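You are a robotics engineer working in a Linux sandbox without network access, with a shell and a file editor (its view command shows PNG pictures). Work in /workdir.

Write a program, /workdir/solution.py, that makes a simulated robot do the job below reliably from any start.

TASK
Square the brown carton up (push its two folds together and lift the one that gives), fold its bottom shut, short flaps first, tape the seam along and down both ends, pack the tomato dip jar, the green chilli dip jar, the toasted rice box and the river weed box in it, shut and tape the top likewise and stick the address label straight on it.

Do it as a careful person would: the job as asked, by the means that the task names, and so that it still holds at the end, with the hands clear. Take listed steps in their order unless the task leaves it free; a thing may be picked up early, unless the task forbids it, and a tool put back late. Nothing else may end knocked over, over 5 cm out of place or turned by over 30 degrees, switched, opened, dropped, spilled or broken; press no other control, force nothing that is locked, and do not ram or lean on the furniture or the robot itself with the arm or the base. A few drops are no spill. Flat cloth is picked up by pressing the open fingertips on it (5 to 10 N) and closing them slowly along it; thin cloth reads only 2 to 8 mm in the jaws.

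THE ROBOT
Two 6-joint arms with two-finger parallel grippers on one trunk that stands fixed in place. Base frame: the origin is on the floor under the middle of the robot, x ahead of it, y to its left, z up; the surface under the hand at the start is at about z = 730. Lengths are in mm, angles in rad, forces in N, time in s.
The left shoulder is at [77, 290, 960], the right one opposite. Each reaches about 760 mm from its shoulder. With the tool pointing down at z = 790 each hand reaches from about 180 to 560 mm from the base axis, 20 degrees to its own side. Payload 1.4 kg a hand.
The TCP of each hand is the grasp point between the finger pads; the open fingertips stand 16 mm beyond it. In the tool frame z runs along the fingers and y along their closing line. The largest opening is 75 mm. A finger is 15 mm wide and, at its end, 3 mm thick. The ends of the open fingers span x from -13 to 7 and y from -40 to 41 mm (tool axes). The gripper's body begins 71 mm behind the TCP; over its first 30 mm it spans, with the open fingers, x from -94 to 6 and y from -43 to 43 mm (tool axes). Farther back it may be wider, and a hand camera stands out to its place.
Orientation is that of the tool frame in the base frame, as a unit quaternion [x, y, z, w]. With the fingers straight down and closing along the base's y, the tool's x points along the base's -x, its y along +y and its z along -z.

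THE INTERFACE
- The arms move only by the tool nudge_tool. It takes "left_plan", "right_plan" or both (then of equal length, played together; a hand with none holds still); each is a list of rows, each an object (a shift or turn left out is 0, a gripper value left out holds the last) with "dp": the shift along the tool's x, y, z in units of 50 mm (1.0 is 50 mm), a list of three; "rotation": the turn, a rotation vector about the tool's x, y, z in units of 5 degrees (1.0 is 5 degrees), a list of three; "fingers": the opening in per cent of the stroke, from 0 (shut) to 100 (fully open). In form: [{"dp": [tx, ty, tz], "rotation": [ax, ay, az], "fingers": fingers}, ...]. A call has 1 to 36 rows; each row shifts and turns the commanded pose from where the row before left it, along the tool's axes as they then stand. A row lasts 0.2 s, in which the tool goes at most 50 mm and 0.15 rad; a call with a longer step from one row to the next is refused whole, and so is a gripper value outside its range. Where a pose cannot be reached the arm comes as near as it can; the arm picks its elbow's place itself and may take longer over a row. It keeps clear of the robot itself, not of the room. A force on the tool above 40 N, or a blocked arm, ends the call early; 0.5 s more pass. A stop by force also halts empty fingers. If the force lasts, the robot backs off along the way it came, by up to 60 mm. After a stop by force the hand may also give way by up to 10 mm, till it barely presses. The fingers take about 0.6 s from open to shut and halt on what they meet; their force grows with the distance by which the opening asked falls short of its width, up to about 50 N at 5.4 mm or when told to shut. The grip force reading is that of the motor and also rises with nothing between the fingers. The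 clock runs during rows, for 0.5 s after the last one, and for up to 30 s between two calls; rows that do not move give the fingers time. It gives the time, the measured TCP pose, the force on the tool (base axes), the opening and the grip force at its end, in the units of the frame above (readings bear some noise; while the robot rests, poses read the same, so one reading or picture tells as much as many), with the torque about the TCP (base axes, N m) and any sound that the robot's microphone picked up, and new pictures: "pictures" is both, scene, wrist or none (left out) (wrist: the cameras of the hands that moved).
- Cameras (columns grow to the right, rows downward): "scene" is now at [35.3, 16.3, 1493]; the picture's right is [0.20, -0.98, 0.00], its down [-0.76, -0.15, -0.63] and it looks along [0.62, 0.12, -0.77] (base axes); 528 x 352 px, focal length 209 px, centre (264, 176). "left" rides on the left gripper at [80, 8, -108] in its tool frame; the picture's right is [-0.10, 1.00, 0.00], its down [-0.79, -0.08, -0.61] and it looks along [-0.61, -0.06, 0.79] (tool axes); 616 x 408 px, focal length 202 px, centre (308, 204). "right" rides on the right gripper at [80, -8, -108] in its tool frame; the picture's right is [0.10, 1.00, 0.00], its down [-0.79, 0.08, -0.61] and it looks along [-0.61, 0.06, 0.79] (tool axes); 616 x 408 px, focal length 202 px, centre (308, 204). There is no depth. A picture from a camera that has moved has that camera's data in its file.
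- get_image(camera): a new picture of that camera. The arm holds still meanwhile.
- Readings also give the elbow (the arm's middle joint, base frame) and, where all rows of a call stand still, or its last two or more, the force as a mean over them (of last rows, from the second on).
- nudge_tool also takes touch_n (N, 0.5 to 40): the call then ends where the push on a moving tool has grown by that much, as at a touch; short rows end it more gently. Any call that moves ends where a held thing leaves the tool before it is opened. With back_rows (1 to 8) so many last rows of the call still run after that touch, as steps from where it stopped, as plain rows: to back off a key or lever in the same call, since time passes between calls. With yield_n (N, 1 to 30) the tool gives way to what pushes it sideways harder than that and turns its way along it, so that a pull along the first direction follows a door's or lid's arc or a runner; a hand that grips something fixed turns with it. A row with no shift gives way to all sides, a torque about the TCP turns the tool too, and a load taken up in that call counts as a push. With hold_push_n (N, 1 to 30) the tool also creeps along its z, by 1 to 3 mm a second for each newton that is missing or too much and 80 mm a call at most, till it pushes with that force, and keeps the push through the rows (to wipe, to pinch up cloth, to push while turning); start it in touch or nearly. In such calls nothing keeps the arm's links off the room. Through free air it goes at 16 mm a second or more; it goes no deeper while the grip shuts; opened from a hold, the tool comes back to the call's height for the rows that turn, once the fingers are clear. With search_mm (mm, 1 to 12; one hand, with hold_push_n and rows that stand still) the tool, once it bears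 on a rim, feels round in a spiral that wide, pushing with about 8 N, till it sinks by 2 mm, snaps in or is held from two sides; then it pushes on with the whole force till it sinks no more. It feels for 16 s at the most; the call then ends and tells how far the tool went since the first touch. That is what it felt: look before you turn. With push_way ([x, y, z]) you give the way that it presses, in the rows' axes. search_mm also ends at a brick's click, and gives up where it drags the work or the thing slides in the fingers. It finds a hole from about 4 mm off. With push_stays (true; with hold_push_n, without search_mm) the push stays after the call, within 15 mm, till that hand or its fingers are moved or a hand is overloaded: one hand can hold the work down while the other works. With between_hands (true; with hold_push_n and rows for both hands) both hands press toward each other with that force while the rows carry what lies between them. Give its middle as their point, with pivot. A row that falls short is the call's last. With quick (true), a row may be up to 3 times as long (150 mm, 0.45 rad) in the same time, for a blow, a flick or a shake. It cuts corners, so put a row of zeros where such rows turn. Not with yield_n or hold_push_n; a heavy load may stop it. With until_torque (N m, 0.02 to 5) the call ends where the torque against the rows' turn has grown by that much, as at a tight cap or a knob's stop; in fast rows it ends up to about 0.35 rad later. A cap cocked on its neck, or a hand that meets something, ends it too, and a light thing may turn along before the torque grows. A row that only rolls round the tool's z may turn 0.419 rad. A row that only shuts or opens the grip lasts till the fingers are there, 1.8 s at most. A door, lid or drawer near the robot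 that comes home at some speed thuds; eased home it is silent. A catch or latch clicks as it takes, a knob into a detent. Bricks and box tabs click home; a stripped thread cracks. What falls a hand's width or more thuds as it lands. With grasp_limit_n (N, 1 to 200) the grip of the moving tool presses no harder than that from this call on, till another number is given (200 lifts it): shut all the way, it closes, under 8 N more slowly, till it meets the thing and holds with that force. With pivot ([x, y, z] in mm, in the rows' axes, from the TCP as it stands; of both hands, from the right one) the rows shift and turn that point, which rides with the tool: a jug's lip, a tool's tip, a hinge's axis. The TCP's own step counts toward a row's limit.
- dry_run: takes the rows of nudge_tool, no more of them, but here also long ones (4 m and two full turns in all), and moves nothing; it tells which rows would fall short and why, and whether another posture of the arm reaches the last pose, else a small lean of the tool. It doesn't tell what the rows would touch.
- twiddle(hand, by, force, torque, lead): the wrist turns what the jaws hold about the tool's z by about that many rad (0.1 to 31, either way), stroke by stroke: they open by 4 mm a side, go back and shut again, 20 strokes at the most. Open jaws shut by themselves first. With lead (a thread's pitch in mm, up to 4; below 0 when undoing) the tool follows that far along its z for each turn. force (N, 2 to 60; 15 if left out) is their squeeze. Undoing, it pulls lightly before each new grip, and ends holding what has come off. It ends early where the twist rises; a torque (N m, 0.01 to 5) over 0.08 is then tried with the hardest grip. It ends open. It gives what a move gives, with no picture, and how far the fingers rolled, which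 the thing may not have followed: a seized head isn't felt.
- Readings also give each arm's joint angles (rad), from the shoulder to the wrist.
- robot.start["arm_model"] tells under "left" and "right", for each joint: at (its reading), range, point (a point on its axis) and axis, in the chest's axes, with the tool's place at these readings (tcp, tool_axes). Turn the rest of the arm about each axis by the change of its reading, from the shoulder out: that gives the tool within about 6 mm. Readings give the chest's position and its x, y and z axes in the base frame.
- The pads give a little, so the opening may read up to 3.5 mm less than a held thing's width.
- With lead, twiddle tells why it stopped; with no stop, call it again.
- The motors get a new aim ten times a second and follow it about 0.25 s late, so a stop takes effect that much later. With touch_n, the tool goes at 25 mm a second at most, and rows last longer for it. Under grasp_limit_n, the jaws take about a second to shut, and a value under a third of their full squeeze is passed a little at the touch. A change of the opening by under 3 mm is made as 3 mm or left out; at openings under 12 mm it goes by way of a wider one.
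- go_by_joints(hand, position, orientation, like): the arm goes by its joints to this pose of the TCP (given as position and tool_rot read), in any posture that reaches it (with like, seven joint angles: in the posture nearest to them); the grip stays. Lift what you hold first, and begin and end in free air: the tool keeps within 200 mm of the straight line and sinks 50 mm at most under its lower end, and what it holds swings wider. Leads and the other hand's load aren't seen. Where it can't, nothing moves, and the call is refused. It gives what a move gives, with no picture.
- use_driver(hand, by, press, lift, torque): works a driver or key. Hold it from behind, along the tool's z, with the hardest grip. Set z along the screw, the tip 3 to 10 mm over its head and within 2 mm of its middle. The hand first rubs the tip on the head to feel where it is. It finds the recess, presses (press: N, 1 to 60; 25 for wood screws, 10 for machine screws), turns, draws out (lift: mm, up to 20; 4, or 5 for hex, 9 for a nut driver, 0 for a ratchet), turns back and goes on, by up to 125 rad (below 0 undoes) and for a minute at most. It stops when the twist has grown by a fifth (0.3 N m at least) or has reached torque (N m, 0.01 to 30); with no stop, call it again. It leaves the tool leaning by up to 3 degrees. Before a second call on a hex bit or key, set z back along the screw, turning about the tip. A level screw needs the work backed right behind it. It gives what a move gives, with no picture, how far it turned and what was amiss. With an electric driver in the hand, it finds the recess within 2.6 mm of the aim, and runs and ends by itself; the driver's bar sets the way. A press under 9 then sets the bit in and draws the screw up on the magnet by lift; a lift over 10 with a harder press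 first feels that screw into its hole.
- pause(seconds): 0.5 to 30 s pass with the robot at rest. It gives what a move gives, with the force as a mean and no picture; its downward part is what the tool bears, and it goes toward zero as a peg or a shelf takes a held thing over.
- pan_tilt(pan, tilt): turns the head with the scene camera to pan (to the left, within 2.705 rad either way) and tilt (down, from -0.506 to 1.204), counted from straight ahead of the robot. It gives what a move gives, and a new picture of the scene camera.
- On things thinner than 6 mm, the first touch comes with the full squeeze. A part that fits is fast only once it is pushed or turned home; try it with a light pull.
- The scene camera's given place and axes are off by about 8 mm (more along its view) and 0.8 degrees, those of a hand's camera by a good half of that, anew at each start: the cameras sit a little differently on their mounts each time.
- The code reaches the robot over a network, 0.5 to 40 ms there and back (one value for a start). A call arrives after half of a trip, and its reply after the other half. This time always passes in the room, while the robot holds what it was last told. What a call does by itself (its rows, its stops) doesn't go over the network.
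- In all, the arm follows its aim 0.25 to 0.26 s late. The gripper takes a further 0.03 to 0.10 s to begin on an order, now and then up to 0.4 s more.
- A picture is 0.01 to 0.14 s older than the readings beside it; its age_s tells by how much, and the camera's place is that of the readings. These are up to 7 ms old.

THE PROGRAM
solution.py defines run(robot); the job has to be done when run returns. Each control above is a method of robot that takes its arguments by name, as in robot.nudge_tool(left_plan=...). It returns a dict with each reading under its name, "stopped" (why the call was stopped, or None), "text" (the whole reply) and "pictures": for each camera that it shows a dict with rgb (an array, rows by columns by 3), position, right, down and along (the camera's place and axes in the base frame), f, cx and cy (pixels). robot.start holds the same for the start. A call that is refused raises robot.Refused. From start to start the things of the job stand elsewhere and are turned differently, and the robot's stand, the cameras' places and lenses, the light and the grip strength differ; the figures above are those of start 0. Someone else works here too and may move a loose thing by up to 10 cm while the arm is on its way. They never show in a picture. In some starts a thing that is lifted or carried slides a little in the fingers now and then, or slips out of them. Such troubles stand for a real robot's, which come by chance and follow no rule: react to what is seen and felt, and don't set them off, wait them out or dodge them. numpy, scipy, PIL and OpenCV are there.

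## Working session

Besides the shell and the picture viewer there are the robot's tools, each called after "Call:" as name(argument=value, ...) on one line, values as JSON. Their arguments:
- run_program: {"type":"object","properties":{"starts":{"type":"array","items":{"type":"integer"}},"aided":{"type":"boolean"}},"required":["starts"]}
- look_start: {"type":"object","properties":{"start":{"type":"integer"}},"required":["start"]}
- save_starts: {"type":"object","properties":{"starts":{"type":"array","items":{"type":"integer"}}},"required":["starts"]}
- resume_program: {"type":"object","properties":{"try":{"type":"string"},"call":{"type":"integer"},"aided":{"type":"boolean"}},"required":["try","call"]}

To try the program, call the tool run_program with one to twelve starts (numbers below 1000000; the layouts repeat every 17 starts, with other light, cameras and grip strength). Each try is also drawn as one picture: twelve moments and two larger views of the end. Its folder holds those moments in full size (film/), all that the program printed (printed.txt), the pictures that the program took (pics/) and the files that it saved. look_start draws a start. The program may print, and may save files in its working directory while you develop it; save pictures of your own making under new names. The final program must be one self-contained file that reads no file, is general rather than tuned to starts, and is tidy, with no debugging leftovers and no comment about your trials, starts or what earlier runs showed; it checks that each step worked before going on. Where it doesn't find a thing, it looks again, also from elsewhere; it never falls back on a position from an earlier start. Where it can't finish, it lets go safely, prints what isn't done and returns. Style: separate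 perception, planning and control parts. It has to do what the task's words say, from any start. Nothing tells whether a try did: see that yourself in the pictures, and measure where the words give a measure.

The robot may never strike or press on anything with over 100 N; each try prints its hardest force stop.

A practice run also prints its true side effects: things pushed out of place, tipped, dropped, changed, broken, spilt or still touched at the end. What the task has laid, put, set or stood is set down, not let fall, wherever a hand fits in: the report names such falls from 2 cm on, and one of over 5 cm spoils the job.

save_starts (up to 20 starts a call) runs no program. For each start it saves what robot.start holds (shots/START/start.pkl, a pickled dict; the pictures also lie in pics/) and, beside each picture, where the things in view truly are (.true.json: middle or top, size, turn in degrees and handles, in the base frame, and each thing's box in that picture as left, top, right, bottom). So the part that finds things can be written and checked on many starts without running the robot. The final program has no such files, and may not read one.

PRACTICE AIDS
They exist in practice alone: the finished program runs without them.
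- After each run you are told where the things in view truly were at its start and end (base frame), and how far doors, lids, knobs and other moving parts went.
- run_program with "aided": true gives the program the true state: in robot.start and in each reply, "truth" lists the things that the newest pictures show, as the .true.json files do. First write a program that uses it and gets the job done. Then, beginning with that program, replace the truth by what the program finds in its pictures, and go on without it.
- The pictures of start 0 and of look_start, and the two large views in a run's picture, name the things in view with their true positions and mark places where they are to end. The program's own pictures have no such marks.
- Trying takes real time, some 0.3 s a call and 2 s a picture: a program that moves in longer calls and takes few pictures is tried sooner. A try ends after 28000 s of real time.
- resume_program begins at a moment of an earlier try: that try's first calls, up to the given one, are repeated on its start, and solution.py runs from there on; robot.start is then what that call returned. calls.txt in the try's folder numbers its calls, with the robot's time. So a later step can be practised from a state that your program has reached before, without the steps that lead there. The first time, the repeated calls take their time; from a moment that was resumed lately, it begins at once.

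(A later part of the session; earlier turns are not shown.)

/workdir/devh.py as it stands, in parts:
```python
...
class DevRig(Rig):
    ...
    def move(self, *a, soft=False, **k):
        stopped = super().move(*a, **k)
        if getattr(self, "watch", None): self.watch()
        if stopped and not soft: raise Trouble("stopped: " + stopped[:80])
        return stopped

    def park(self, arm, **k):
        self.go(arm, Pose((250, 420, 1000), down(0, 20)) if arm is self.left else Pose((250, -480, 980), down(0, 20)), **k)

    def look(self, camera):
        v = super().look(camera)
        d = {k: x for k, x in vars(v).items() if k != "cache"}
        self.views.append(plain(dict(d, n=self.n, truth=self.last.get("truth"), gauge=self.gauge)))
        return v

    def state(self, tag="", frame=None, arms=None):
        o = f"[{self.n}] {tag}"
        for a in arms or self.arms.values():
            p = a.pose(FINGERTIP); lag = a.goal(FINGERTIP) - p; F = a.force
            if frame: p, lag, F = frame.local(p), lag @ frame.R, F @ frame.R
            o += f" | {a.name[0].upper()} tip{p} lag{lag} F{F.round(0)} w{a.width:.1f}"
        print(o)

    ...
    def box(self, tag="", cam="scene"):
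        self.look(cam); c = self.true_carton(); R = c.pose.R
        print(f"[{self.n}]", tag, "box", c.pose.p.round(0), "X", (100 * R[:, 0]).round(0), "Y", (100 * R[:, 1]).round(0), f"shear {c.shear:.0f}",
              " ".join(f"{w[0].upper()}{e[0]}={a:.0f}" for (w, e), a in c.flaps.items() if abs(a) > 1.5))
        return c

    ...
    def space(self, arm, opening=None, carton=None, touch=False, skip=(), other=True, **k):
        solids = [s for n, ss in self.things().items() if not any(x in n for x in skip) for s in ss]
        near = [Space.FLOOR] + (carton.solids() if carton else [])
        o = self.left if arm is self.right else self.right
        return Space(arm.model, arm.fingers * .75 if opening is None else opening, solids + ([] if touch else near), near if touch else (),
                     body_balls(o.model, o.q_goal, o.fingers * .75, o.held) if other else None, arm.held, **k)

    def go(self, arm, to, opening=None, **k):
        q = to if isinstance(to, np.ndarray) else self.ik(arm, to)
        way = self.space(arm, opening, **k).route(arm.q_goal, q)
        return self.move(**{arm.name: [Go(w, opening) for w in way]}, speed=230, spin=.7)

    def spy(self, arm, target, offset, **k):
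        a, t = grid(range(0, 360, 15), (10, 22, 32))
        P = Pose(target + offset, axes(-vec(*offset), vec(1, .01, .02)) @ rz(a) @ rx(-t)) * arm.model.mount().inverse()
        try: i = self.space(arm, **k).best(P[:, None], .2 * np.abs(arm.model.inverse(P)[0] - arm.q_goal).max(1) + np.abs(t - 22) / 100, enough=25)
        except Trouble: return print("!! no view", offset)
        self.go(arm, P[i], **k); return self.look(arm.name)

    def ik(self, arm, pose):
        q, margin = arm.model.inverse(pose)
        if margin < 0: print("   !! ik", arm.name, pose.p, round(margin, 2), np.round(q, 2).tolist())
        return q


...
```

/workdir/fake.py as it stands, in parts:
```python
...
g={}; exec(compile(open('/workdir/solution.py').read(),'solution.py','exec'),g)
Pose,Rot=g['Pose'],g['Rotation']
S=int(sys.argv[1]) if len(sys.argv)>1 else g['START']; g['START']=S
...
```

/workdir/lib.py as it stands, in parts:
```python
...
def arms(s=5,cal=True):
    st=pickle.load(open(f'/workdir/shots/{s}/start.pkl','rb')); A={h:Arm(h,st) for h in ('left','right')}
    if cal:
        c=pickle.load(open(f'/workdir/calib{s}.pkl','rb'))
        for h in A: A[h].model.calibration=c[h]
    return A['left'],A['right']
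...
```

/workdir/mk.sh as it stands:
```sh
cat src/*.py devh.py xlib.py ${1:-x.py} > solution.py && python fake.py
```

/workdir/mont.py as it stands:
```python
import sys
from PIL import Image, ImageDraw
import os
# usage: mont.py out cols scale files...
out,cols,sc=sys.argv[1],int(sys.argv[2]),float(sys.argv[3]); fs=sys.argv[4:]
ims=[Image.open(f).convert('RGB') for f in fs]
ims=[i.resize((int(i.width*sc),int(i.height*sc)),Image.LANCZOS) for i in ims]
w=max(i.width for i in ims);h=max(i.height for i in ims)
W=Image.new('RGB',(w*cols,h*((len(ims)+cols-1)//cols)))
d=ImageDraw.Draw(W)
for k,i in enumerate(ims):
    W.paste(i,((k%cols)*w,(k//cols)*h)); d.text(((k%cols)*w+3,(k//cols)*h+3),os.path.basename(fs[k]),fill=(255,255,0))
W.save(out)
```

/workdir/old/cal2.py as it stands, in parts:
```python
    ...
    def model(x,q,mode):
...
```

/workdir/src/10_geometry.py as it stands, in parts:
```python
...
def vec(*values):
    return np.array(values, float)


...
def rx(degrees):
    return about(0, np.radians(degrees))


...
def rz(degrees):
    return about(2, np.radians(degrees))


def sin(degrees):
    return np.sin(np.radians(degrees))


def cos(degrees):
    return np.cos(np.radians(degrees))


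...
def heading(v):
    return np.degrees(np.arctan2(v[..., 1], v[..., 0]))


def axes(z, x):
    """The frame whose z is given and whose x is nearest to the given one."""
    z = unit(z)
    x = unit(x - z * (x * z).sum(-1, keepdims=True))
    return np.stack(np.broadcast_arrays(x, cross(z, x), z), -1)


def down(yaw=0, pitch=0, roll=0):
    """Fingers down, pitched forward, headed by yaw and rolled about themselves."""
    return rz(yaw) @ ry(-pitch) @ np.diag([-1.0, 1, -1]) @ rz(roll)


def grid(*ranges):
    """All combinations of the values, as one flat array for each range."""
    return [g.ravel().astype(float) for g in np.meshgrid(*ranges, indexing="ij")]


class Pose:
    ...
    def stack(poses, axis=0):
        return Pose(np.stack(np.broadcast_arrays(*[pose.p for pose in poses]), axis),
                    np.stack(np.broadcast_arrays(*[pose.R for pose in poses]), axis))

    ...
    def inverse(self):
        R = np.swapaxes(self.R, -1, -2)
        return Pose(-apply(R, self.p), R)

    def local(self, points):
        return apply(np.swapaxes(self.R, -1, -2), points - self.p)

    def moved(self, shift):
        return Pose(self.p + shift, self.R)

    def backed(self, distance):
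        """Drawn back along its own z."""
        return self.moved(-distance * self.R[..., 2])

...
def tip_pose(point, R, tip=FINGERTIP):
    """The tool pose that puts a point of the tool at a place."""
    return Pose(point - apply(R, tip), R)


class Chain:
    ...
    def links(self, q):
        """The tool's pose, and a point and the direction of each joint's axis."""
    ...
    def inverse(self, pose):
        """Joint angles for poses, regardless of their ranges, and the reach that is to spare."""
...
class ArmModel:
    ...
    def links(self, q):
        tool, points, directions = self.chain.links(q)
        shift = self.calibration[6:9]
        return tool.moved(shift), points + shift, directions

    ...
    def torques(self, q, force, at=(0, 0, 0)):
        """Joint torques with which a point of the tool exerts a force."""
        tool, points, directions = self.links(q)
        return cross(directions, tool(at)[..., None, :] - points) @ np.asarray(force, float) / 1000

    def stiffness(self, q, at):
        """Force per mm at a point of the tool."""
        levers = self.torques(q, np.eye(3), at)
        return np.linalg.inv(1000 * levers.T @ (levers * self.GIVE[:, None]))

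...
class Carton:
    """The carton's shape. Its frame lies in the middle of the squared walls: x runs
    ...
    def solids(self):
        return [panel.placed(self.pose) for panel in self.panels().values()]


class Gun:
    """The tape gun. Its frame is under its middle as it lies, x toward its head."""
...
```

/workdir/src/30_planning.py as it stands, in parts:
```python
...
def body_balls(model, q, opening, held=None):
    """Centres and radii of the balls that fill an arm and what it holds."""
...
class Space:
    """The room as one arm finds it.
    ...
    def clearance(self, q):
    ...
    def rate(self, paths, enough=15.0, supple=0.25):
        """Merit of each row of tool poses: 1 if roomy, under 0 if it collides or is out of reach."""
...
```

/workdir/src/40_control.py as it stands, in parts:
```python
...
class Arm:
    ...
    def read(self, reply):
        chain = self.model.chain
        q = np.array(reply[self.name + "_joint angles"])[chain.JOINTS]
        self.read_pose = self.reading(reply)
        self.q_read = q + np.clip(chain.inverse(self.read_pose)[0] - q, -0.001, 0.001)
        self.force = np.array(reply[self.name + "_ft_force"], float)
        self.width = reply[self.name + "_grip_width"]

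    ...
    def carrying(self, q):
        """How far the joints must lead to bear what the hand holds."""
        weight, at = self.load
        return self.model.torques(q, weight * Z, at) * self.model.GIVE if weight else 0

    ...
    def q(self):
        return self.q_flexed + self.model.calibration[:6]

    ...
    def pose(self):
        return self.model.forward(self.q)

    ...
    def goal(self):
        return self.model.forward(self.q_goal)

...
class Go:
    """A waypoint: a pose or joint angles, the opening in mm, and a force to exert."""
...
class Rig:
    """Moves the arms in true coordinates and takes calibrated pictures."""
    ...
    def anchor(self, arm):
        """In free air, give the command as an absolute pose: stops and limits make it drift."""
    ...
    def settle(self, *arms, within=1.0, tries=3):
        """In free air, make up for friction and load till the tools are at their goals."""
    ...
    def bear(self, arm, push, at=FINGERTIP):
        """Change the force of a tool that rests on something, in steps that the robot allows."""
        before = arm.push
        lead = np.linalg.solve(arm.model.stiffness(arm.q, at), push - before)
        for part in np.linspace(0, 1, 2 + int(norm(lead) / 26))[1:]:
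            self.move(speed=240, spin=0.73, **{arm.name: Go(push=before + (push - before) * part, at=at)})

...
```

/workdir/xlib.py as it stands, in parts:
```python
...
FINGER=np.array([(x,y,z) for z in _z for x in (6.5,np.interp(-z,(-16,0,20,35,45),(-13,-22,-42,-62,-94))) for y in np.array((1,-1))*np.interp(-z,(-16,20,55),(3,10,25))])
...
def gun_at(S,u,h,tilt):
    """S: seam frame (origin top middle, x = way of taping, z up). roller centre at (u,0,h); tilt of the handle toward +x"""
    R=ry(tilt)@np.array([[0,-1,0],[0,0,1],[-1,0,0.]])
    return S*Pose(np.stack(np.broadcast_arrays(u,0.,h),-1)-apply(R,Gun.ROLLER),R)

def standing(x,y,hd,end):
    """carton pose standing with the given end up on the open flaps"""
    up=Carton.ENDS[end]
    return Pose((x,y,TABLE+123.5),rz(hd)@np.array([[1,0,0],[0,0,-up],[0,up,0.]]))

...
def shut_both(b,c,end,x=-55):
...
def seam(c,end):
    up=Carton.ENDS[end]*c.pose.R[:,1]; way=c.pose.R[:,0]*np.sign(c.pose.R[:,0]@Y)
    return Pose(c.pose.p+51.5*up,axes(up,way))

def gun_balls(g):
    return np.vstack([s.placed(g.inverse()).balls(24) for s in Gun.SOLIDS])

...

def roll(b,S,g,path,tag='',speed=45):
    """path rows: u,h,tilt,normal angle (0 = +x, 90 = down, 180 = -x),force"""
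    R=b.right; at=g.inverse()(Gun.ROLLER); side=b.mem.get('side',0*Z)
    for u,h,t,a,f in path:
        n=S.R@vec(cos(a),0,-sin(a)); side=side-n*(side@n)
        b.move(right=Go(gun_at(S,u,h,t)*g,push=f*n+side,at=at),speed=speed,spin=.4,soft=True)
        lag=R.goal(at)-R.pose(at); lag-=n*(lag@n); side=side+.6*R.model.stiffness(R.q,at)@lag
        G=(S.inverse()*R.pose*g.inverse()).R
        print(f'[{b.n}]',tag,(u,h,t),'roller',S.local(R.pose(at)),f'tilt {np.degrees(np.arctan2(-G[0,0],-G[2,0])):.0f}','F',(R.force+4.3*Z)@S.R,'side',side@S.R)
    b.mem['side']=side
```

Call:
resume_program(try="052_start5", call=399, aided=true)

```text
start 5: the program ran to its end; ended at 501 s after 12 calls; force stops 0; side effects: ct gun is still touched; picture: runs/053_start5/film.png
truly, at the start (base frame, mm): brown carton middle [442.0, -131.0, 732.0], turned -83.0 degrees; tomato dip jar middle [474.0, 133.0, 763.0], turned -75.0 degrees; brown carton inside top [400.0, -136.0, 808.0], turned -83.0 degrees; green chilli dip jar middle [381.0, 132.0, 763.0], turned -157.0 degrees; toasted rice box middle [627.0, 25.0, 750.0], turned 73.0 degrees; river weed box middle [582.0, 121.0, 747.0], turned -123.0 degrees; address label middle [736.0, 132.0, 805.0], turned -97.0 degrees; brown carton left bottom flap middle [356.0, -112.0, 738.0], turned to 0.0 degrees (shut 90.0, open 0.0); brown carton front bottom flap middle [356.0, -142.0, 732.0], turned to 0.0 degrees (shut 90.0, open 0.0); brown carton left wall middle [438.0, -101.0, 738.0], turned to 2.0 degrees (shut 90.0, open 0.0); brown carton back bottom flap middle [376.0, -291.0, 741.0], turned to 0.0 degrees (shut 90.0, open 0.0); black die middle [516.0, 440.0, 742.0], turned -90.0 degrees; brass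 die middle [516.0, 360.0, 742.0], turned -90.0 degrees; brown carton back wall middle [461.0, -280.0, 741.0], turned to 178.0 degrees (shut 90.0, open 0.0); brown carton left top flap middle [520.0, -91.0, 738.0], turned to 0.0 degrees (shut 90.0, open 0.0); brown carton front top flap middle [528.0, -120.0, 732.0], turned to 0.0 degrees (shut 90.0, open 0.0)
truly, at the end (base frame, mm): brown carton middle [400.0, -204.0, 850.0], turned -73.0 degrees; tomato dip jar middle [474.0, 133.0, 763.0], turned -75.0 degrees; brown carton inside top [472.0, -182.0, 894.0], turned -73.0 degrees; green chilli dip jar middle [381.0, 132.0, 763.0], turned -157.0 degrees; toasted rice box middle [627.0, 25.0, 750.0], turned 73.0 degrees; river weed box middle [582.0, 121.0, 747.0], turned -123.0 degrees; address label middle [736.0, 132.0, 805.0], turned -97.0 degrees; red tape gun middle [390.0, 55.0, 1078.0], turned -71.0 degrees; brown carton left bottom flap middle [451.0, -117.0, 896.0], turned to 90.0 degrees (shut 90.0, open 0.0); brown carton left wall middle [441.0, -80.0, 852.0], turned to 89.1 degrees (shut 90.0, open 0.0); black die middle [516.0, 440.0, 742.0], turned -90.0 degrees; brass die middle [516.0, 360.0, 742.0], turned -90.0 degrees; wing nut middle [611.0, 365.0, 740.0], turned -90.0 degrees; wing nut middle [611.0, 440.0, 740.0], turned -90.0 degrees; copper die middle [516.0, 280.0, 742.0], turned -90.0 degrees; brown carton front bottom flap middle [435.0, -193.0, 899.0], turned to 90.3 degrees (shut 90.0, open 0.0)
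truly, parts that move: brown carton left bottom flap turns from 90 (shut) to 0 (open) degrees: 0 at the start, 0 to 90 on the way, 90 at the end; brown carton front bottom flap turns from 90 (shut) to 0 (open) degrees: 0 at the start, 0 to 90.3 on the way, 90.3 at the end; brown carton left wall turns from 90 (shut) to 0 (open) degrees: 2 at the start, 2 to 89.1 on the way, 89.1 at the end; brown carton back bottom flap turns from 90 (shut) to 0 (open) degrees: 0 at the start, 0 to 90.2 on the way, 90.2 at the end; brown carton back wall turns from 90 (shut) to 0 (open) degrees: 178 at the start, 90.9 to 178 on the way, 90.9 at the end; brown carton left top flap turns from 90 (shut) to 0 (open) degrees: 0 at the start, 0 to 0.2 on the way, 0.2 at the end; brown carton front top flap turns from 90 (shut) to 0 (open) degrees: 0 at the start, -27 to 0 on the way, -27 at the end; light switch rocker turns from -7 (shut) to 7 (open) degrees: 7 at the start, 7 to 7 on the way, 7 at the end
[400]  box [ 468. -183.  852.] X [ 30. -95.  -0.] Y [   2.    1. -100.] shear 89 Fb=90 Ft=-27 Rb=90 Bb=90 Lb=90
before left None [-0.23 -0.03  1.42 -3.47 -2.58  0.47] [ 9.19 -5.41 -3.28]
after left 484.5 [-0.02  0.01  0.25 -0.3  -0.16  0.19] [ 0.27 -0.47 -1.07]
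again left 485.2 [-0.09 -0.11  0.37 -0.41 -0.28  0.08] [ 0.19 -0.27 -0.87]
before right 485.2 [-0.53  0.37  1.64 -2.03 -2.73  0.25] [ 3.74  3.37 -7.52]
after right 485.9 [-0.12  0.17  0.33 -0.33 -0.32  0.19] [ 0.17  0.07 -2.35]
again right 486.7 [-0.11  0.22  0.33 -0.33 -0.17  0.18] [ 0.09 -0.34 -2.79]
gun right 490.3 [-0.19  0.44  0.03 -0.81 -0.1  -0.04] [ 1.62 -2.78 -1.55]
   roller [-145.97    1.6    62.18]
gun right 491.9 [ 0.12 -0.32 -0.18  0.71  0.38 -0.43] [-1.86 -0.45  0.82]
   roller [-48.54  -2.63  59.38]
gun right 493.8 [-0.17  0.97  0.04 -0.58 -0.31 -0.18] [ 2.89  3.13 -5.38]
   roller [49.24  2.57 64.67]
gun right 495.3 [-0.21  0.82 -0.75 -0.76  0.   -0.41] [ 2.67  2.57 -0.5 ]
   roller [147.96   3.47  61.09]
free left 496.9 [ 0.38  0.37 -0.54  0.41 -0.08  0.34] [ 1.43 -1.45  1.08]
free left 498.8 [-0.12  0.64 -0.41  0.25 -0.12 -0.03] [ 0.36  0.5  -2.36]
free left 500.7 [-0.19 -0.23 -0.44 -0.27 -0.42  0.2 ] [0.69 0.41 6.3 ]
calls 411
```

```bash
cd /workdir
python - <<'E'
s=open('devh.py').read()
s=s.replace("""        return self.move(**{arm.name: [Go(w, opening) for w in way]}, speed=230, spin=.7)
""","""        self.move(**{arm.name: [Go(w, opening) for w in way]}, speed=230, spin=.7)
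        off = np.degrees(np.abs(arm.q_goal - arm.q + arm.trim).max())
        if off > 1.1 or arm.trim.any(): self.anchor(arm); print("   anchor", arm.name, round(off, 1))
""")
open('devh.py','w').write(s)
s=open('xlib.py').read()
s=s[:s.index('def roll(')]
s=s.replace("c.pose.p+51.5*up,axes(up,way)","c.pose.p+49.75*up,axes(up,way)")
s+='''
def roll(b,S,g,path,tag='',speed=45):
    """path rows: u,h,tilt,normal angle (0 = +x, 90 = down, 180 = -x),force"""
    R=b.right; at=g.inverse()(Gun.ROLLER); drag=b.mem.get('drag',0.); way=[]
    for u,h,t,a,f in path:
        n=S.R@vec(cos(a),0,-sin(a)); d=S.R@vec(sin(a),0,cos(a))
        way.append(Go(gun_at(S,u,h,t)*g,push=f*n+drag*d,at=at))
    b.move(right=way,speed=speed,spin=.4,soft=True)
    lag=R.goal(at)-R.pose(at); b.mem['drag']=np.clip(drag+.6*(d@R.model.stiffness(R.q,at)@d)*(lag@d),0,4)
    G=(S.inverse()*R.pose*g.inverse()).R
    print(f'[{b.n}]',tag,(u,h,t),'roller',S.local(R.pose(at)),f'tilt {np.degrees(np.arctan2(-G[0,0],-G[2,0])):.0f} yaw {heading(G[:,2])-90:.0f} roll {np.degrees(G[2,2]):.0f}',f'drag {b.mem["drag"]:.1f}')

def plan_press(b,c,S,g,gun_poses):
    L,R=b.left,b.right
    u,v,p,s,r=grid((-20,15,50),(-55,-30,0),(30,40,50,60),range(-60,61,15),range(-120,121,20))
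    at=S(np.stack([u,v,0*u],-1)); Rm=down(heading(at-L.model.chain.base),p)@rx(s)@rz(r)
    low=np.argmin((Rm@FINGER[:4].T)[:,2],-1); tip=FINGER[low]; P=tip_pose(at,Rm,tip)
    balls=[body_balls(R.model,b.ik(R,G*g),22,gun_balls(g)) for G in gun_poses]
    sp=b.space(L,0,carton=c,touch=True,skip=('gun',),free_balls=14); sp.other=(np.vstack([x[0] for x in balls]),np.concatenate([x[1] for x in balls]))
    m=sp.rate(Pose.stack([P,P.moved(30*Z)],1),enough=15)
    cost=np.abs(v)/200+.6*(1+Rm[:,2,2]); i=int(np.argmax(np.where(m>0,m-cost,-9))); print('press',u[i],v[i],p[i],s[i],r[i],m[i].round(2),(m>0).sum(),Rm[i][:,2]*100)
    return P[i],tip[i]
'''
open('xlib.py','w').write(s)
E
cat > x.py <<'E'
RESUME=('044_start5',298)
def main(b):
    L,R=b.left,b.right
    b.anchor(L); b.anchor(R)
    c=b.box(); g=b.mem['g']; R.held=gun_balls(g)
    shut_both(b,c,'bottom')
    c=b.box(); S=seam(c,'bottom'); b.mem['drag']=0
    b.go(R,gun_at(S,-145,-55,-25)*g,carton=c,skip=('gun',)); b.settle(R)
    roll(b,S,g,[(-120,-55,-25,0,0),(-120,-55,-25,0,2.5)])
    roll(b,S,g,[(-120,-30,-25,0,2.5)])
    roll(b,S,g,[(-120,-8,-25,0,2.5)])
    roll(b,S,g,[(-120,-3,-25,5,1.2),(-116,7,-25,45,1.2)])
    roll(b,S,g,[(-105,12,-22,90,1.5),(-95,12,-20,90,3)])
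    roll(b,S,g,[(-55,12,-10,90,4)])
    roll(b,S,g,[(-15,12,0,90,4)])
    b.look('left')
    b.bear(L,0*Z); b.move(left=L.goal.moved(30*Z).backed(60),speed=100); b.park(L,carton=c,skip=('gun',))
    c=b.box(); S=seam(c,'bottom')
    roll(b,S,g,[(20,12,18,90,4)])
    roll(b,S,g,[(55,12,36,90,4)])
    roll(b,S,g,[(88,12,55,90,4)])
    c=b.box(); S=seam(c,'bottom')
    P,tip=plan_press(b,c,S,g,[gun_at(S,88,12,55),gun_at(S,120,0,60),gun_at(S,120,-55,60),gun_at(S,122,-55,28)])
    b.go(L,P.moved(30*Z),0,carton=c,skip=('gun',)); b.settle(L); b.move(left=P,speed=50); b.bear(L,-12*Z,tip); b.state('press',arms=[L])
    c=b.box(); S=seam(c,'bottom')
    roll(b,S,g,[(100,12,58,90,3),(105,12,60,95,1.2)])
    roll(b,S,g,[(116,7,60,135,1.2),(120,-3,60,175,1.2)])
    roll(b,S,g,[(120,-8,60,180,2.5)])
    roll(b,S,g,[(120,-30,60,180,2.5)])
    roll(b,S,g,[(120,-55,60,180,2.5)])
    c=b.box(); S=seam(c,'bottom')
    roll(b,S,g,[(120,-55,45,180,2)])
    roll(b,S,g,[(123,-55,35,180,2)])
    roll(b,S,g,[(126,-55,27,180,2)])
    b.move(right=[Go(gun_at(S,128,-55,30)*g,push=0*Z),gun_at(S,160,-55,35)*g],speed=60)
    b.bear(L,0*Z); b.move(left=L.goal.moved(30*Z),speed=100); b.park(L,carton=c,skip=('gun',))
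    b.go(R,gun_at(S,-220,60,-10)*g,carton=c,skip=('gun',))
    c=b.box(); b.spy(L,S((105,0,-20)),S.R@vec(150,0,120),carton=c)
E
./mk.sh; python fake.py 5 v | grep -A1 "^press"
```

```text
Traceback (most recent call last):
  File "solution.py", line 735, in route
    return self.route_with(18.0, start, goal)
           ~~~~~~~~~~~~~~~^^^^^^^^^^^^^^^^^^^
  File "solution.py", line 754, in route_with
    way = self.grow_trees(*[max(side, key=lambda q: self.clearance(q)) for side in (outs, ins)], floor)
  File "solution.py", line 793, in grow_trees
    raise Trouble("no free way for the arm was found")
Trouble: no free way for the arm was found

During handling of the above exception, another exception occurred:

Traceback (most recent call last):
  File "solution.py", line 1195, in run
    try: main(b)
         ~~~~^^^
  File "solution.py", line 1448, in main
    b.go(L,P.moved(30*Z),0,carton=c,skip=('gun',)); b.settle(L); b.move(left=P,speed=50); b.bear(L,-12*Z,tip); b.state('press',arms=[L])
    ~~~~^^^^^^^^^^^^^^^^^^^^^^^^^^^^^^^^^^^^^^^^^^
  File "solution.py", line 1175, in go
    way = self.space(arm, opening, **k).route(arm.q_goal, q)
  File "solution.py", line 737, in route
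    return self.route_with(6.0, start, goal)
           ~~~~~~~~~~~~~~~^^^^^^^^^^^^^^^^^^
  File "solution.py", line 754, in route_with
    way = self.grow_trees(*[max(side, key=lambda q: self.clearance(q)) for side in (outs, ins)], floor)
  File "solution.py", line 793, in grow_trees
    raise Trouble("no free way for the arm was found")
Trouble: no free way for the arm was found
calls 329

   !! ik left [ 507.5 -157.2  945. ] -0.63 [1.0, 1.3, 0.24, 1.48, 2.69, 2.55]
calls 329
press -20.0 -55.0 30.0 -60.0 -120.0 -2.51 0 [ 78.7  44.  -43.3]
   !! ik left [ 507.5 -157.2  945. ] -0.63 [1.0, 1.3, 0.24, 1.48, 2.69, 2.55]
```

```bash
cd /workdir && cat > /tmp/a.py <<'E'
exec(open('/workdir/lib.py').read()+open('/workdir/xlib.py').read())
L,R=arms(5,False)
g=Pose((-70,-16,27),down(180,-12))
for (x,y,hd) in ((470,-150,-70),(470,-100,-70),(480,-150,-85)):
  for top in (903,829):
    c=Carton(Pose((x,y,top-49.75),standing(0,0,hd,'bottom').R)); c.flaps={k:90 for k in c.flaps}; S=seam(c,'bottom')
    gp=[gun_at(S,88,12,55),gun_at(S,120,0,60),gun_at(S,120,-50,60),gun_at(S,122,-50,28)]
    qs=[R.model.inverse(G*g) for G in gp]; print((x,y,hd),top,'R margins',[round(q[1],2) for q in qs],'R tcp',(gp[2]*g).p.round(0),'wrist',R.model.links(qs[2][0])[1][[2,3,4]].round(0).tolist())
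    u,v,p,s,r=grid((-20,15,50,85),(-65,-50,0),(30,40,50,60,70),range(-60,61,15),range(-120,121,20))
    at=S(np.stack([u,v,0*u],-1)); Rm=down(heading(at-L.model.chain.base),p)@rx(s)@rz(r)
    low=np.argmin((Rm@FINGER[:4].T)[:,2],-1); tip=FINGER[low]; P=tip_pose(at,Rm,tip)
    for name,ii in (('none',[]),('first',[0]),('all',[0,1,2,3])):
        balls=[body_balls(R.model,qs[i][0],22,gun_balls(g)) for i in ii]
        sp=Space(L.model,0,[],c.solids(),(np.vstack([x[0] for x in balls]),np.concatenate([x[1] for x in balls])) if ii else None,None,14)
        m=sp.rate(Pose.stack([P,P.moved(30*Z)],1),enough=15); i=np.argmax(m); print('   ',name,(m>0).sum(),m[i].round(2),u[i],v[i],p[i],s[i],r[i])
E
python /tmp/a.py
```

```text
(470, -150, -70) 903 R margins [np.float64(0.55), np.float64(0.47), np.float64(0.47), np.float64(0.55)] R tcp [374. 120. 988.] wrist [[115.0, -140.0, 1178.0], [183.0, 62.0, 1043.0], [207.0, 131.0, 1027.0]]
    none 3382 1.0 -20.0 -65.0 40.0 -15.0 -100.0
    first 3 0.22 85.0 -65.0 60.0 60.0 -60.0
    all 0 -0.0 50.0 -65.0 40.0 45.0 -80.0
(470, -150, -70) 829 R margins [np.float64(0.55), np.float64(0.47), np.float64(0.47), np.float64(0.38)] R tcp [374. 120. 914.] wrist [[126.0, -106.0, 1148.0], [183.0, 62.0, 969.0], [207.0, 131.0, 953.0]]
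    none 3740 1.0 -20.0 -65.0 40.0 -30.0 -80.0
    first 0 -0.0 15.0 0.0 30.0 -15.0 0.0
    all 0 -0.0 15.0 0.0 30.0 -15.0 0.0
(470, -100, -70) 903 R margins [np.float64(0.51), np.float64(0.44), np.float64(0.44), np.float64(0.72)] R tcp [374. 170. 988.] wrist [[119.0, -107.0, 1151.0], [186.0, 112.0, 1044.0], [207.0, 181.0, 1027.0]]
    none 3889 1.0 -20.0 -65.0 40.0 -30.0 -80.0
    first 0 -0.0 15.0 -50.0 60.0 0.0 -120.0
    all 0 -0.0 15.0 -50.0 60.0 0.0 -120.0
(470, -100, -70) 829 R margins [np.float64(0.51), np.float64(0.44), np.float64(0.44), np.float64(0.59)] R tcp [374. 170. 914.] wrist [[127.0, -81.0, 1122.0], [186.0, 112.0, 970.0], [207.0, 181.0, 953.0]]
    none 4154 1.0 -20.0 -65.0 30.0 -15.0 -100.0
    first 0 -0.0 -20.0 -50.0 50.0 -45.0 40.0
    all 0 -0.0 -20.0 -50.0 50.0 -45.0 40.0
(480, -150, -85) 903 R margins [np.float64(0.4), np.float64(0.34), np.float64(0.34), np.float64(0.58)] R tcp [457. 136. 988.] wrist [[161.0, -92.0, 1119.0], [267.0, 126.0, 1048.0], [298.0, 189.0, 1027.0]]
    none 2808 1.0 -20.0 -65.0 50.0 -15.0 -80.0
    first 4 0.16 -20.0 0.0 70.0 -60.0 0.0
    all 0 -0.0 -20.0 -65.0 50.0 0.0 -120.0
(480, -150, -85) 829 R margins [np.float64(0.4), np.float64(0.34), np.float64(0.34), np.float64(0.58)] R tcp [457. 136. 914.] wrist [[169.0, -76.0, 1091.0], [267.0, 126.0, 974.0], [298.0, 189.0, 953.0]]
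    none 3219 1.0 -20.0 -65.0 40.0 -15.0 -100.0
    first 0 -0.0 -20.0 -65.0 50.0 0.0 -120.0
    all 0 -0.0 -20.0 -65.0 50.0 0.0 -120.0
```

```bash
cd /workdir && cat > /tmp/a.py <<'E'
exec(open('/workdir/lib.py').read()+open('/workdir/xlib.py').read())
L,R=arms(5,False)
g=Pose((-70,-16,27),down(180,-12))
u,v,p,s,r=grid((20,55,80),(-60,-40),range(10,91,15),range(15,86,10),range(-120,121,20))
for (x,y,hd) in ((470,-150,-70),(470,-150,-60),(470,-200,-70),(470,-200,-60),(520,-150,-60),(520,-150,-50),(430,-200,-70)):
  for top in (903,829):
    c=Carton(Pose((x,y,top-49.75),standing(0,0,hd,'bottom').R)); c.flaps={k:90 for k in c.flaps}; S=seam(c,'bottom')
    gp=[gun_at(S,95,12,52),gun_at(S,120,0,56),gun_at(S,120,-50,56),gun_at(S,122,-50,30)]
    qs=[R.model.inverse(G*g) for G in gp+[gun_at(S,-120,-50,-15)]]
    cl=Space(R.model,22,[],held=gun_balls(g)).clearance(np.array([q[0] for q in qs])).min()
    o=f'{(x,y,hd)} {top} Rm {min(q[1] for q in qs):.2f} body {cl:.0f}'
    at=S(np.stack([u,v,0*u],-1)); Rm=down(heading(at-L.model.chain.base)+15,p)@rx(s)@rz(r)
    low=np.argmin((Rm@FINGER[:4].T)[:,2],-1); tip=FINGER[low]; P=tip_pose(at,Rm,tip)
    balls=[body_balls(R.model,qs[i][0],22,gun_balls(g)) for i in range(4)]
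    sp=Space(L.model,0,[],c.solids(),(np.vstack([x[0] for x in balls]),np.concatenate([x[1] for x in balls])),None,14)
    m=sp.rate(Pose.stack([P,P.moved(30*Z)],1),enough=15)
    for uu in (20,55,80):
        i=np.argmax(np.where(u==uu,m,-9)); o+=f' | u{uu} n{(m[u==uu]>0).sum()} m{m[i]:.2f} v{v[i]:.0f} d{(100*Rm[i,:,2]).astype(int)}'
    print(o)
E
python /tmp/a.py
```

```text
(470, -150, -70) 903 Rm 0.50 body 81 | u20 n0 m-0.01 v-40 d[ -8 -98 -14] | u55 n0 m-0.00 v-40 d[  4 -94 -32] | u80 n0 m-0.00 v-60 d[-32 -94  -2]
(470, -150, -70) 829 Rm 0.38 body 47 | u20 n0 m-0.01 v-40 d[ -8 -98 -14] | u55 n0 m-0.00 v-40 d[  4 -94 -32] | u80 n0 m-0.00 v-60 d[-32 -94  -2]
(470, -150, -60) 903 Rm 0.36 body 64 | u20 n0 m-0.00 v-60 d[ -5 -98 -14] | u55 n0 m-0.00 v-60 d[-35 -93  -2] | u80 n3 m0.05 v-60 d[  0 -99  -3]
(470, -150, -60) 829 Rm 0.19 body 41 | u20 n0 m-0.00 v-60 d[ -5 -98 -14] | u55 n15 m0.35 v-60 d[ -7 -96 -24] | u80 n72 m0.67 v-60 d[-13 -93 -32]
(470, -200, -70) 903 Rm 0.39 body 94 | u20 n0 m-0.02 v-40 d[ 27 -66 -69] | u55 n0 m-0.01 v-40 d[-15 -95 -24] | u80 n0 m-0.00 v-40 d[-41 -91   0]
(470, -200, -70) 829 Rm 0.22 body 45 | u20 n0 m-0.00 v-40 d[-18 -95 -24] | u55 n0 m-0.01 v-60 d[-27 -94 -14] | u80 n0 m-0.00 v-40 d[-41 -91   0]
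(470, -200, -60) 903 Rm 0.21 body 69 | u20 n2 m0.10 v-60 d[-27 -95  -8] | u55 n84 m0.46 v-60 d[-13 -96 -24] | u80 n132 m0.65 v-60 d[-17 -83 -51]
(470, -200, -60) 829 Rm 0.02 body 41 | u20 n0 m-0.01 v-40 d[-22 -82 -51] | u55 n84 m0.58 v-60 d[-20 -92 -32] | u80 n151 m0.85 v-60 d[ -6 -89 -43]
(520, -150, -60) 903 Rm 0.46 body 97 | u20 n0 m-0.01 v-40 d[ 44 -50 -73] | u55 n0 m-0.00 v-40 d[ -1 -98 -14] | u80 n0 m-0.00 v-60 d[-28 -95   0]
(520, -150, -60) 829 Rm 0.30 body 43 | u20 n0 m-0.00 v-60 d[-11 -93 -32] | u55 n0 m-0.00 v-40 d[ -1 -98 -14] | u80 n0 m-0.00 v-40 d[-32 -94  -2]
(520, -150, -50) 903 Rm 0.23 body 83 | u20 n91 m0.51 v-60 d[  9 -93 -32] | u55 n170 m0.68 v-60 d[ 11 -93 -32] | u80 n186 m0.85 v-60 d[  2 -89 -43]
(520, -150, -50) 829 Rm 0.10 body 40 | u20 n93 m0.68 v-60 d[  9 -93 -32] | u55 n194 m1.00 v-60 d[ 14 -82 -54] | u80 n212 m1.00 v-60 d[  0 -76 -64]
(430, -200, -70) 903 Rm 0.32 body 66 | u20 n0 m-0.00 v-60 d[  0 -84 -54] | u55 n0 m-0.00 v-40 d[-36 -74 -56] | u80 n0 m-0.00 v-60 d[ 11 -55 -82]
(430, -200, -70) 829 Rm 0.14 body 32 | u20 n0 m-0.01 v-60 d[  1 -98 -19] | u55 n0 m-0.00 v-40 d[-47 -88   0] | u80 n0 m-0.00 v-40 d[-29 -95  -2]
```

```bash
cd /workdir && python - <<'E'
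s=open('x.py').read()
a=s.index("    P,tip=plan_press"); z=s.index("    b.go(R,gun_at(S,-220")
s=s[:a]+'''    roll(b,S,g,[(98,12,58,90,1.5)])
    roll(b,S,g,[(104,11,60,95,.5)])
    roll(b,S,g,[(111,8,60,120,.3)])
    roll(b,S,g,[(116,2,60,150,.3)])
    c=b.box()
    roll(b,S,g,[(115,-8,60,180,0)])
    roll(b,S,g,[(108,-20,60,180,0)])
    c=b.box()
    roll(b,S,g,[(98,-35,60,180,0),(88,-55,60,180,0)])
    c=b.box(); b.spy(L,S((105,0,-20)),S.R@vec(150,-150,120),carton=c,skip=('gun',)); S=seam(c,'bottom')
    roll(b,S,g,[(118,-55,45,180,0)])
    roll(b,S,g,[(118,-55,35,180,0)])
    roll(b,S,g,[(118,-55,27,180,0)])
    b.move(right=[Go(gun_at(S,128,-55,30)*g,push=0*Z),gun_at(S,160,-55,35)*g],speed=60)
'''+s[z:]
open('x.py','w').write(s)
E
./mk.sh
```

```text
ok
calls 350
```

Call:
resume_program(try="044_start5", call=298, aided=true)

```text
start 5: the program ran to its end; ended at 422 s after 64 calls; force stops 0; side effects: ct gun is still touched; picture: runs/054_start5/film.png
truly, at the start (base frame, mm): brown carton middle [442.0, -131.0, 732.0], turned -83.0 degrees; tomato dip jar middle [474.0, 133.0, 763.0], turned -75.0 degrees; brown carton inside top [400.0, -136.0, 808.0], turned -83.0 degrees; green chilli dip jar middle [381.0, 132.0, 763.0], turned -157.0 degrees; toasted rice box middle [627.0, 25.0, 750.0], turned 73.0 degrees; river weed box middle [582.0, 121.0, 747.0], turned -123.0 degrees; address label middle [736.0, 132.0, 805.0], turned -97.0 degrees; brown carton left bottom flap middle [356.0, -112.0, 738.0], turned to 0.0 degrees (shut 90.0, open 0.0); brown carton front bottom flap middle [356.0, -142.0, 732.0], turned to 0.0 degrees (shut 90.0, open 0.0); brown carton left wall middle [438.0, -101.0, 738.0], turned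 to 2.0 degrees (shut 90.0, open 0.0); brown carton back bottom flap middle [376.0, -291.0, 741.0], turned to 0.0 degrees (shut 90.0, open 0.0); black die middle [516.0, 440.0, 742.0], turned -90.0 degrees; brass die middle [516.0, 360.0, 742.0], turned -90.0 degrees; brown carton back wall middle [461.0, -280.0, 741.0], turned to 178.0 degrees (shut 90.0, open 0.0); brown carton left top flap middle [520.0, -91.0, 738.0], turned to 0.0 degrees (shut 90.0, open 0.0); brown carton front top flap middle [528.0, -120.0, 732.0], turned to 0.0 degrees (shut 90.0, open 0.0)
truly, at the end (base frame, mm): brown carton middle [403.0, -205.0, 850.0], turned -70.0 degrees; tomato dip jar middle [474.0, 133.0, 763.0], turned -75.0 degrees; brown carton inside top [474.0, -178.0, 894.0], turned -70.0 degrees; green chilli dip jar middle [381.0, 132.0, 763.0], turned -157.0 degrees; toasted rice box middle [627.0, 25.0, 750.0], turned 73.0 degrees; river weed box middle [582.0, 121.0, 747.0], turned -123.0 degrees; address label middle [736.0, 132.0, 805.0], turned -97.0 degrees; red tape gun middle [571.0, -456.0, 1098.0], turned 94.0 degrees; brown carton left wall middle [438.0, -79.0, 852.0], turned to 89.2 degrees (shut 90.0, open 0.0); brown carton left bottom flap middle [450.0, -115.0, 896.0], turned to 89.7 degrees (shut 90.0, open 0.0); brown carton back bottom flap middle [511.0, -167.0, 901.0], turned to 89.6 degrees (shut 90.0, open 0.0); brown carton left top flap middle [440.0, -78.0, 770.0], turned to -0.4 degrees (shut 90.0, open 0.0); brown carton back wall middle [548.0, -153.0, 854.0], turned to 90.8 degrees (shut 90.0, open 0.0); brown carton front bottom flap middle [438.0, -192.0, 899.0], turned to 89.8 degrees (shut 90.0, open 0.0); brown carton back top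 flap middle [549.0, -152.0, 768.0], turned to 0.7 degrees (shut 90.0, open 0.0); brown carton front top flap middle [389.0, -210.0, 767.0], turned to -27.0 degrees (shut 90.0, open 0.0)
truly, parts that move: brown carton left bottom flap turns from 90 (shut) to 0 (open) degrees: 0 at the start, 0 to 90 on the way, 89.7 at the end; brown carton front bottom flap turns from 90 (shut) to 0 (open) degrees: 0 at the start, 0 to 90.3 on the way, 89.8 at the end; brown carton left wall turns from 90 (shut) to 0 (open) degrees: 2 at the start, 2 to 89.3 on the way, 89.2 at the end; brown carton back bottom flap turns from 90 (shut) to 0 (open) degrees: 0 at the start, 0 to 90.3 on the way, 89.6 at the end; brown carton back wall turns from 90 (shut) to 0 (open) degrees: 178 at the start, 90.7 to 178 on the way, 90.8 at the end; brown carton left top flap turns from 90 (shut) to 0 (open) degrees: 0 at the start, -0.6 to 0 on the way, -0.4 at the end; brown carton front top flap turns from 90 (shut) to 0 (open) degrees: 0 at the start, -27.1 to 0 on the way, -27 at the end; brown carton right wall turns from 90 (shut) to 0 (open) degrees: 89 at the start, 89 to 89.3 on the way, 89.2 at the end
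.  852.] X [ 33. -95.  -0.] Y [   2.    1. -100.] shear 89 Fb=90 Ft=-27 Rb=90 Bb=90 Lb=90
[322]  (-120, -55, -25) roller [-119.2    0.7  -56. ] tilt -25 yaw 0 roll -0 drag 0.2
[323]  (-120, -30, -25) roller [-119.4    2.2  -33.5] tilt -25 yaw 0 roll 0 drag 0.8
[324]  (-120, -8, -25) roller [-118.5    0.1  -10.7] tilt -25 yaw 0 roll -0 drag 1.2
[325]  (-116, 7, -25) roller [-102.2    5.     7.8] tilt -27 yaw 1 roll 0 drag 0.6
[326]  (-95, 12, -20) roller [-92.8   1.7   8.4] tilt -21 yaw 0 roll 0 drag 0.5
[327]  (-55, 12, -10) roller [-55.2   0.9   8.2] tilt -10 yaw 0 roll 1 drag 0.5
[328]  (-15, 12, 0) roller [-14.    2.9   8.2] tilt -0 yaw 0 roll 1 drag 0.4
   >> heard: rip
   anchor left 0.4
[337]  box [ 462. -154.  852.] X [ 33. -95.   0.] Y [   3.    1. -100.] shear 89 Fb=90 Ft=-27 Rb=90 Bb=90 Lb=90
   >> heard: rip
[338]  (20, 12, 18) roller [20.4  0.6  8.9] tilt 18 yaw 0 roll 0 drag 0.4
   >> heard: rip, rip
[339]  (55, 12, 36) roller [53.4  4.   9.1] tilt 36 yaw -0 roll 0 drag 0.5
   >> heard: rip, rip
[340]  (88, 12, 55) roller [89.4 -1.5  9.3] tilt 54 yaw 0 roll -0 drag 0.4
[341]  box [ 462. -154.  852.] X [ 33. -95.  -0.] Y [   2.    1. -100.] shear 89 Fb=90 Ft=-27 Rb=90 Bb=90 Lb=90
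[342]  (98, 12, 58) roller [96.7  1.3 10. ] tilt 58 yaw 0 roll 0 drag 0.5
[343]  (104, 11, 60) roller [106.9  -0.7   8.6] tilt 59 yaw 0 roll -0 drag 0.2
[344]  (111, 8, 60) roller [108.6   1.4   7.7] tilt 60 yaw -0 roll -0 drag 0.4
[345]  (116, 2, 60) roller [112.4   2.9   2.4] tilt 60 yaw -0 roll 0 drag 0.5
[346]  box [ 462. -154.  852.] X [ 33. -95.  -0.] Y [   2.    1. -100.] shear 89 Fb=90 Ft=-27 Rb=90 Bb=90 Lb=90
[347]  (115, -8, 60) roller [116.   -0.8  -6.7] tilt 59 yaw -0 roll -1 drag 0.6
[348]  (108, -20, 60) roller [111.5   0.5 -19.6] tilt 59 yaw -0 roll -0 drag 0.7
[349]  box [ 464. -159.  852.] X [ 33. -94.   0.] Y [   2.    1. -100.] shear 89 Fb=90 Ft=-27 Rb=90 Bb=90 Lb=90
[350]  (88, -55, 60) roller [ 93.   -0.  -55.6] tilt 59 yaw -0 roll -1 drag 0.6
[351]  box [ 469. -177.  852.] X [ 35. -94.   0.] Y [   2.    1. -100.] shear 89 Fb=90 Ft=-27 Rb=90 Bb=90 Lb=90
[354]  (118, -55, 45) roller [117.9   1.8 -57.5] tilt 45 yaw -0 roll 0 drag 0.2
[355]  (118, -55, 35) roller [118.3  -1.7 -55.2] tilt 35 yaw -0 roll -1 drag 0.2
[356]  (118, -55, 27) roller [120.5  -2.9 -53.7] tilt 27 yaw -0 roll -1 drag 0.5
   >> heard: snap
   anchor right 0.7
[360]  box [ 471. -180.  852.] X [ 36. -93.  -0.] Y [   2.    1. -100.] shear 89 Fb=90 Ft=-27 Rb=90 Bb=90 Lb=90
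calls 362
```

```bash
cd /workdir && python mont.py pics/a.png 2 1 $(ls runs/054_start5/pics/*left.png | tail -3) $(ls runs/054_start5/pics/*scene.png | tail -1)
```

```text
(no output)
```

View /workdir/pics/a.png

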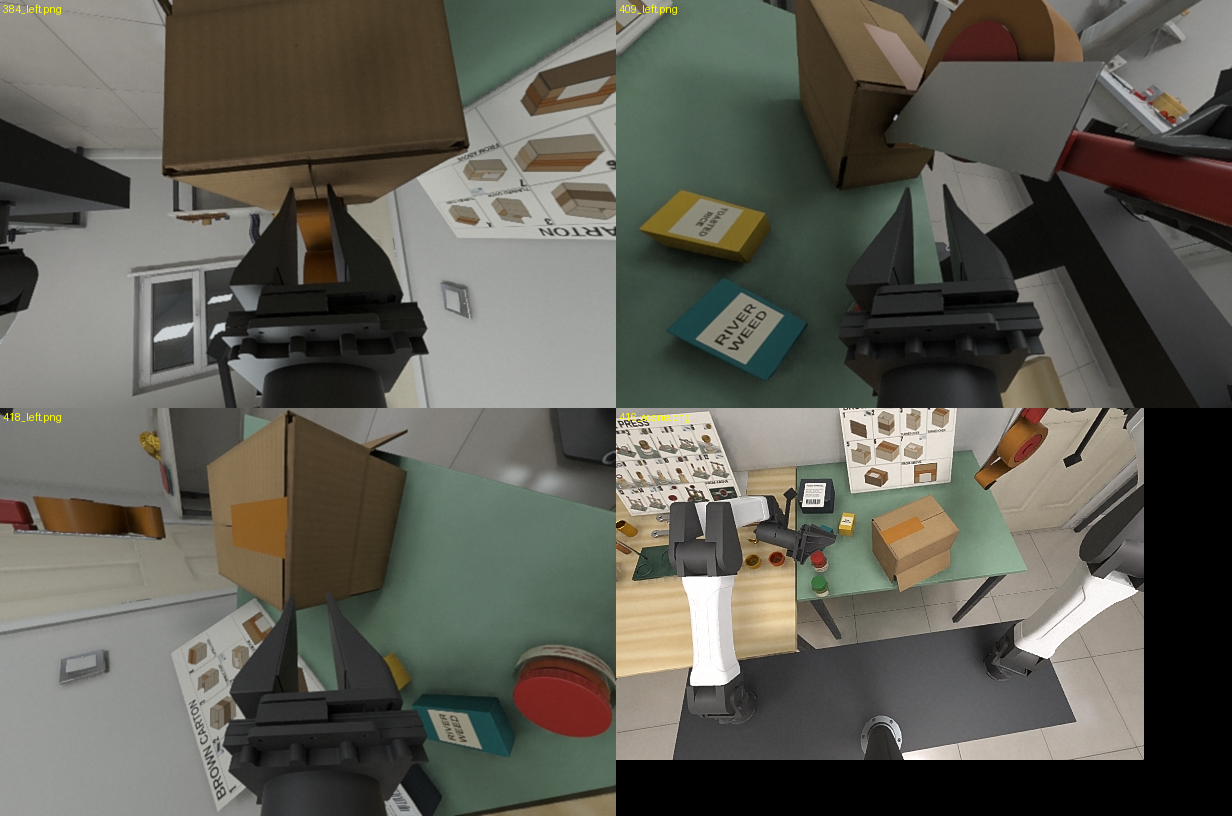

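```bash
cd /workdir && cat > x.py <<'E'
RESUME=('054_start5',362)
def main(b):
    L,R=b.left,b.right
    c=b.box(); g=b.mem['g']; S=seam(c,'bottom').moved(-3.5*Z); b.mem['drag']=0; at=g.inverse()(Gun.ROLLER)
    def force(): 
        lead=R.q_command-R.q_read-R.carrying(R.q)-R.trim
        J=R.model.torques(R.q,np.eye(3),at); W=1/R.model.STIFFNESS**.5
        print('      F est',np.linalg.lstsq((J*W[:,None]),lead*R.model.STIFFNESS*W,rcond=None)[0]@S.R, b.last['text'].count('rip'))
    b.spy(L,S((-40,0,0)),S.R@vec(120,-100,140),carton=c,skip=('gun',))
    b.go(R,gun_at(S,-99,25,-10)*g,carton=c,skip=('gun',)); b.settle(R); force()
    for f in (2,3,4,5,6,8):
        roll(b,S,g,[(-99,12,-10,90,f),(-99,12,-10,90,f),(-88,12,-10,90,f)]); force(); heard='rip' in b.last['text']
        b.look('left')
        if heard: break
        roll(b,S,g,[(-88,12,-10,90,0),(-88,20,-10,90,0),(-99,20,-10,90,0)])
    roll(b,S,g,[(-88,12,-10,90,1),(-55,12,-10,90,1)]); force(); b.look('left')
    roll(b,S,g,[(-55,12,-10,90,2),(-30,12,-10,90,2)]); force(); b.look('left')
E
./mk.sh
```

```text
ok
calls 391
```

Call:
resume_program(try="054_start5", call=362, aided=true)

```text
start 5: the program ran to its end; ended at 436 s after 13 calls; force stops 0; side effects: ct gun is still touched; picture: runs/055_start5/film.png
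truly, at the start (base frame, mm): brown carton middle [442.0, -131.0, 732.0], turned -83.0 degrees; tomato dip jar middle [474.0, 133.0, 763.0], turned -75.0 degrees; brown carton inside top [400.0, -136.0, 808.0], turned -83.0 degrees; green chilli dip jar middle [381.0, 132.0, 763.0], turned -157.0 degrees; toasted rice box middle [627.0, 25.0, 750.0], turned 73.0 degrees; river weed box middle [582.0, 121.0, 747.0], turned -123.0 degrees; address label middle [736.0, 132.0, 805.0], turned -97.0 degrees; brown carton left bottom flap middle [356.0, -112.0, 738.0], turned to 0.0 degrees (shut 90.0, open 0.0); brown carton front bottom flap middle [356.0, -142.0, 732.0], turned to 0.0 degrees (shut 90.0, open 0.0); brown carton left wall middle [438.0, -101.0, 738.0], turned to 2.0 degrees (shut 90.0, open 0.0); brown carton back bottom flap middle [376.0, -291.0, 741.0], turned to 0.0 degrees (shut 90.0, open 0.0); black die middle [516.0, 440.0, 742.0], turned -90.0 degrees; brass die middle [516.0, 360.0, 742.0], turned -90.0 degrees; brown carton back wall middle [461.0, -280.0, 741.0], turned to 178.0 degrees (shut 90.0, open 0.0); brown carton left top flap middle [520.0, -91.0, 738.0], turned to 0.0 degrees (shut 90.0, open 0.0); brown carton front top flap middle [528.0, -120.0, 732.0], turned to 0.0 degrees (shut 90.0, open 0.0)
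truly, at the end (base frame, mm): brown carton middle [403.0, -205.0, 850.0], turned -70.0 degrees; tomato dip jar middle [474.0, 133.0, 763.0], turned -75.0 degrees; brown carton inside top [474.0, -178.0, 894.0], turned -70.0 degrees; green chilli dip jar middle [381.0, 132.0, 763.0], turned -157.0 degrees; toasted rice box middle [627.0, 25.0, 750.0], turned 73.0 degrees; river weed box middle [582.0, 121.0, 747.0], turned -123.0 degrees; address label middle [736.0, 132.0, 805.0], turned -97.0 degrees; brown carton front bottom flap middle [438.0, -192.0, 899.0], turned to 89.8 degrees (shut 90.0, open 0.0); brown carton left bottom flap middle [450.0, -115.0, 896.0], turned to 89.7 degrees (shut 90.0, open 0.0); brown carton back bottom flap middle [511.0, -167.0, 901.0], turned to 89.6 degrees (shut 90.0, open 0.0); red tape gun middle [510.0, -281.0, 1045.0], turned 97.0 degrees; brown carton left wall middle [438.0, -79.0, 852.0], turned to 89.2 degrees (shut 90.0, open 0.0); brown carton back wall middle [548.0, -153.0, 854.0], turned to 90.8 degrees (shut 90.0, open 0.0); brown carton left top flap middle [440.0, -78.0, 770.0], turned to -0.4 degrees (shut 90.0, open 0.0); brown carton front top flap middle [389.0, -210.0, 767.0], turned to -27.0 degrees (shut 90.0, open 0.0); brown carton back top flap middle [549.0, -152.0, 768.0], turned to 0.7 degrees (shut 90.0, open 0.0)
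truly, parts that move: brown carton left bottom flap turns from 90 (shut) to 0 (open) degrees: 0 at the start, 0 to 90 on the way, 89.7 at the end; brown carton front bottom flap turns from 90 (shut) to 0 (open) degrees: 0 at the start, 0 to 90.3 on the way, 89.8 at the end; brown carton left wall turns from 90 (shut) to 0 (open) degrees: 2 at the start, 2 to 89.3 on the way, 89.2 at the end; brown carton back bottom flap turns from 90 (shut) to 0 (open) degrees: 0 at the start, 0 to 90.3 on the way, 89.6 at the end; brown carton back wall turns from 90 (shut) to 0 (open) degrees: 178 at the start, 90.7 to 178 on the way, 90.8 at the end; brown carton left top flap turns from 90 (shut) to 0 (open) degrees: 0 at the start, -0.6 to 0 on the way, -0.4 at the end; brown carton front top flap turns from 90 (shut) to 0 (open) degrees: 0 at the start, -27.1 to 0 on the way, -27 at the end; brown carton right wall turns from 90 (shut) to 0 (open) degrees: 89 at the start, 89 to 89.3 on the way, 89.2 at the end
[363]  box [ 470. -180.  852.] X [ 36. -93.  -0.] Y [   2.    1. -100.] shear 89 Fb=90 Ft=-27 Rb=90 Bb=90 Lb=90
      F est [ 0.3 -0.4 -1.4] 2
   >> heard: rip
[370]  (-88, 12, -10) roller [-94.9   1.1  11.8] tilt -9 yaw -0 roll 0 drag 0.3
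      F est [ 0.8 -1.2 -3.4] 3
[372]  (-55, 12, -10) roller [-52.6   2.6  11.4] tilt -10 yaw 0 roll 1 drag 0.2
      F est [ 0.5 -0.7 -2.1] 2
[374]  (-30, 12, -10) roller [-31.7   2.2  12. ] tilt -10 yaw -0 roll 1 drag 0.3
      F est [ 0.8 -1.3 -3.6] 2
calls 375
```

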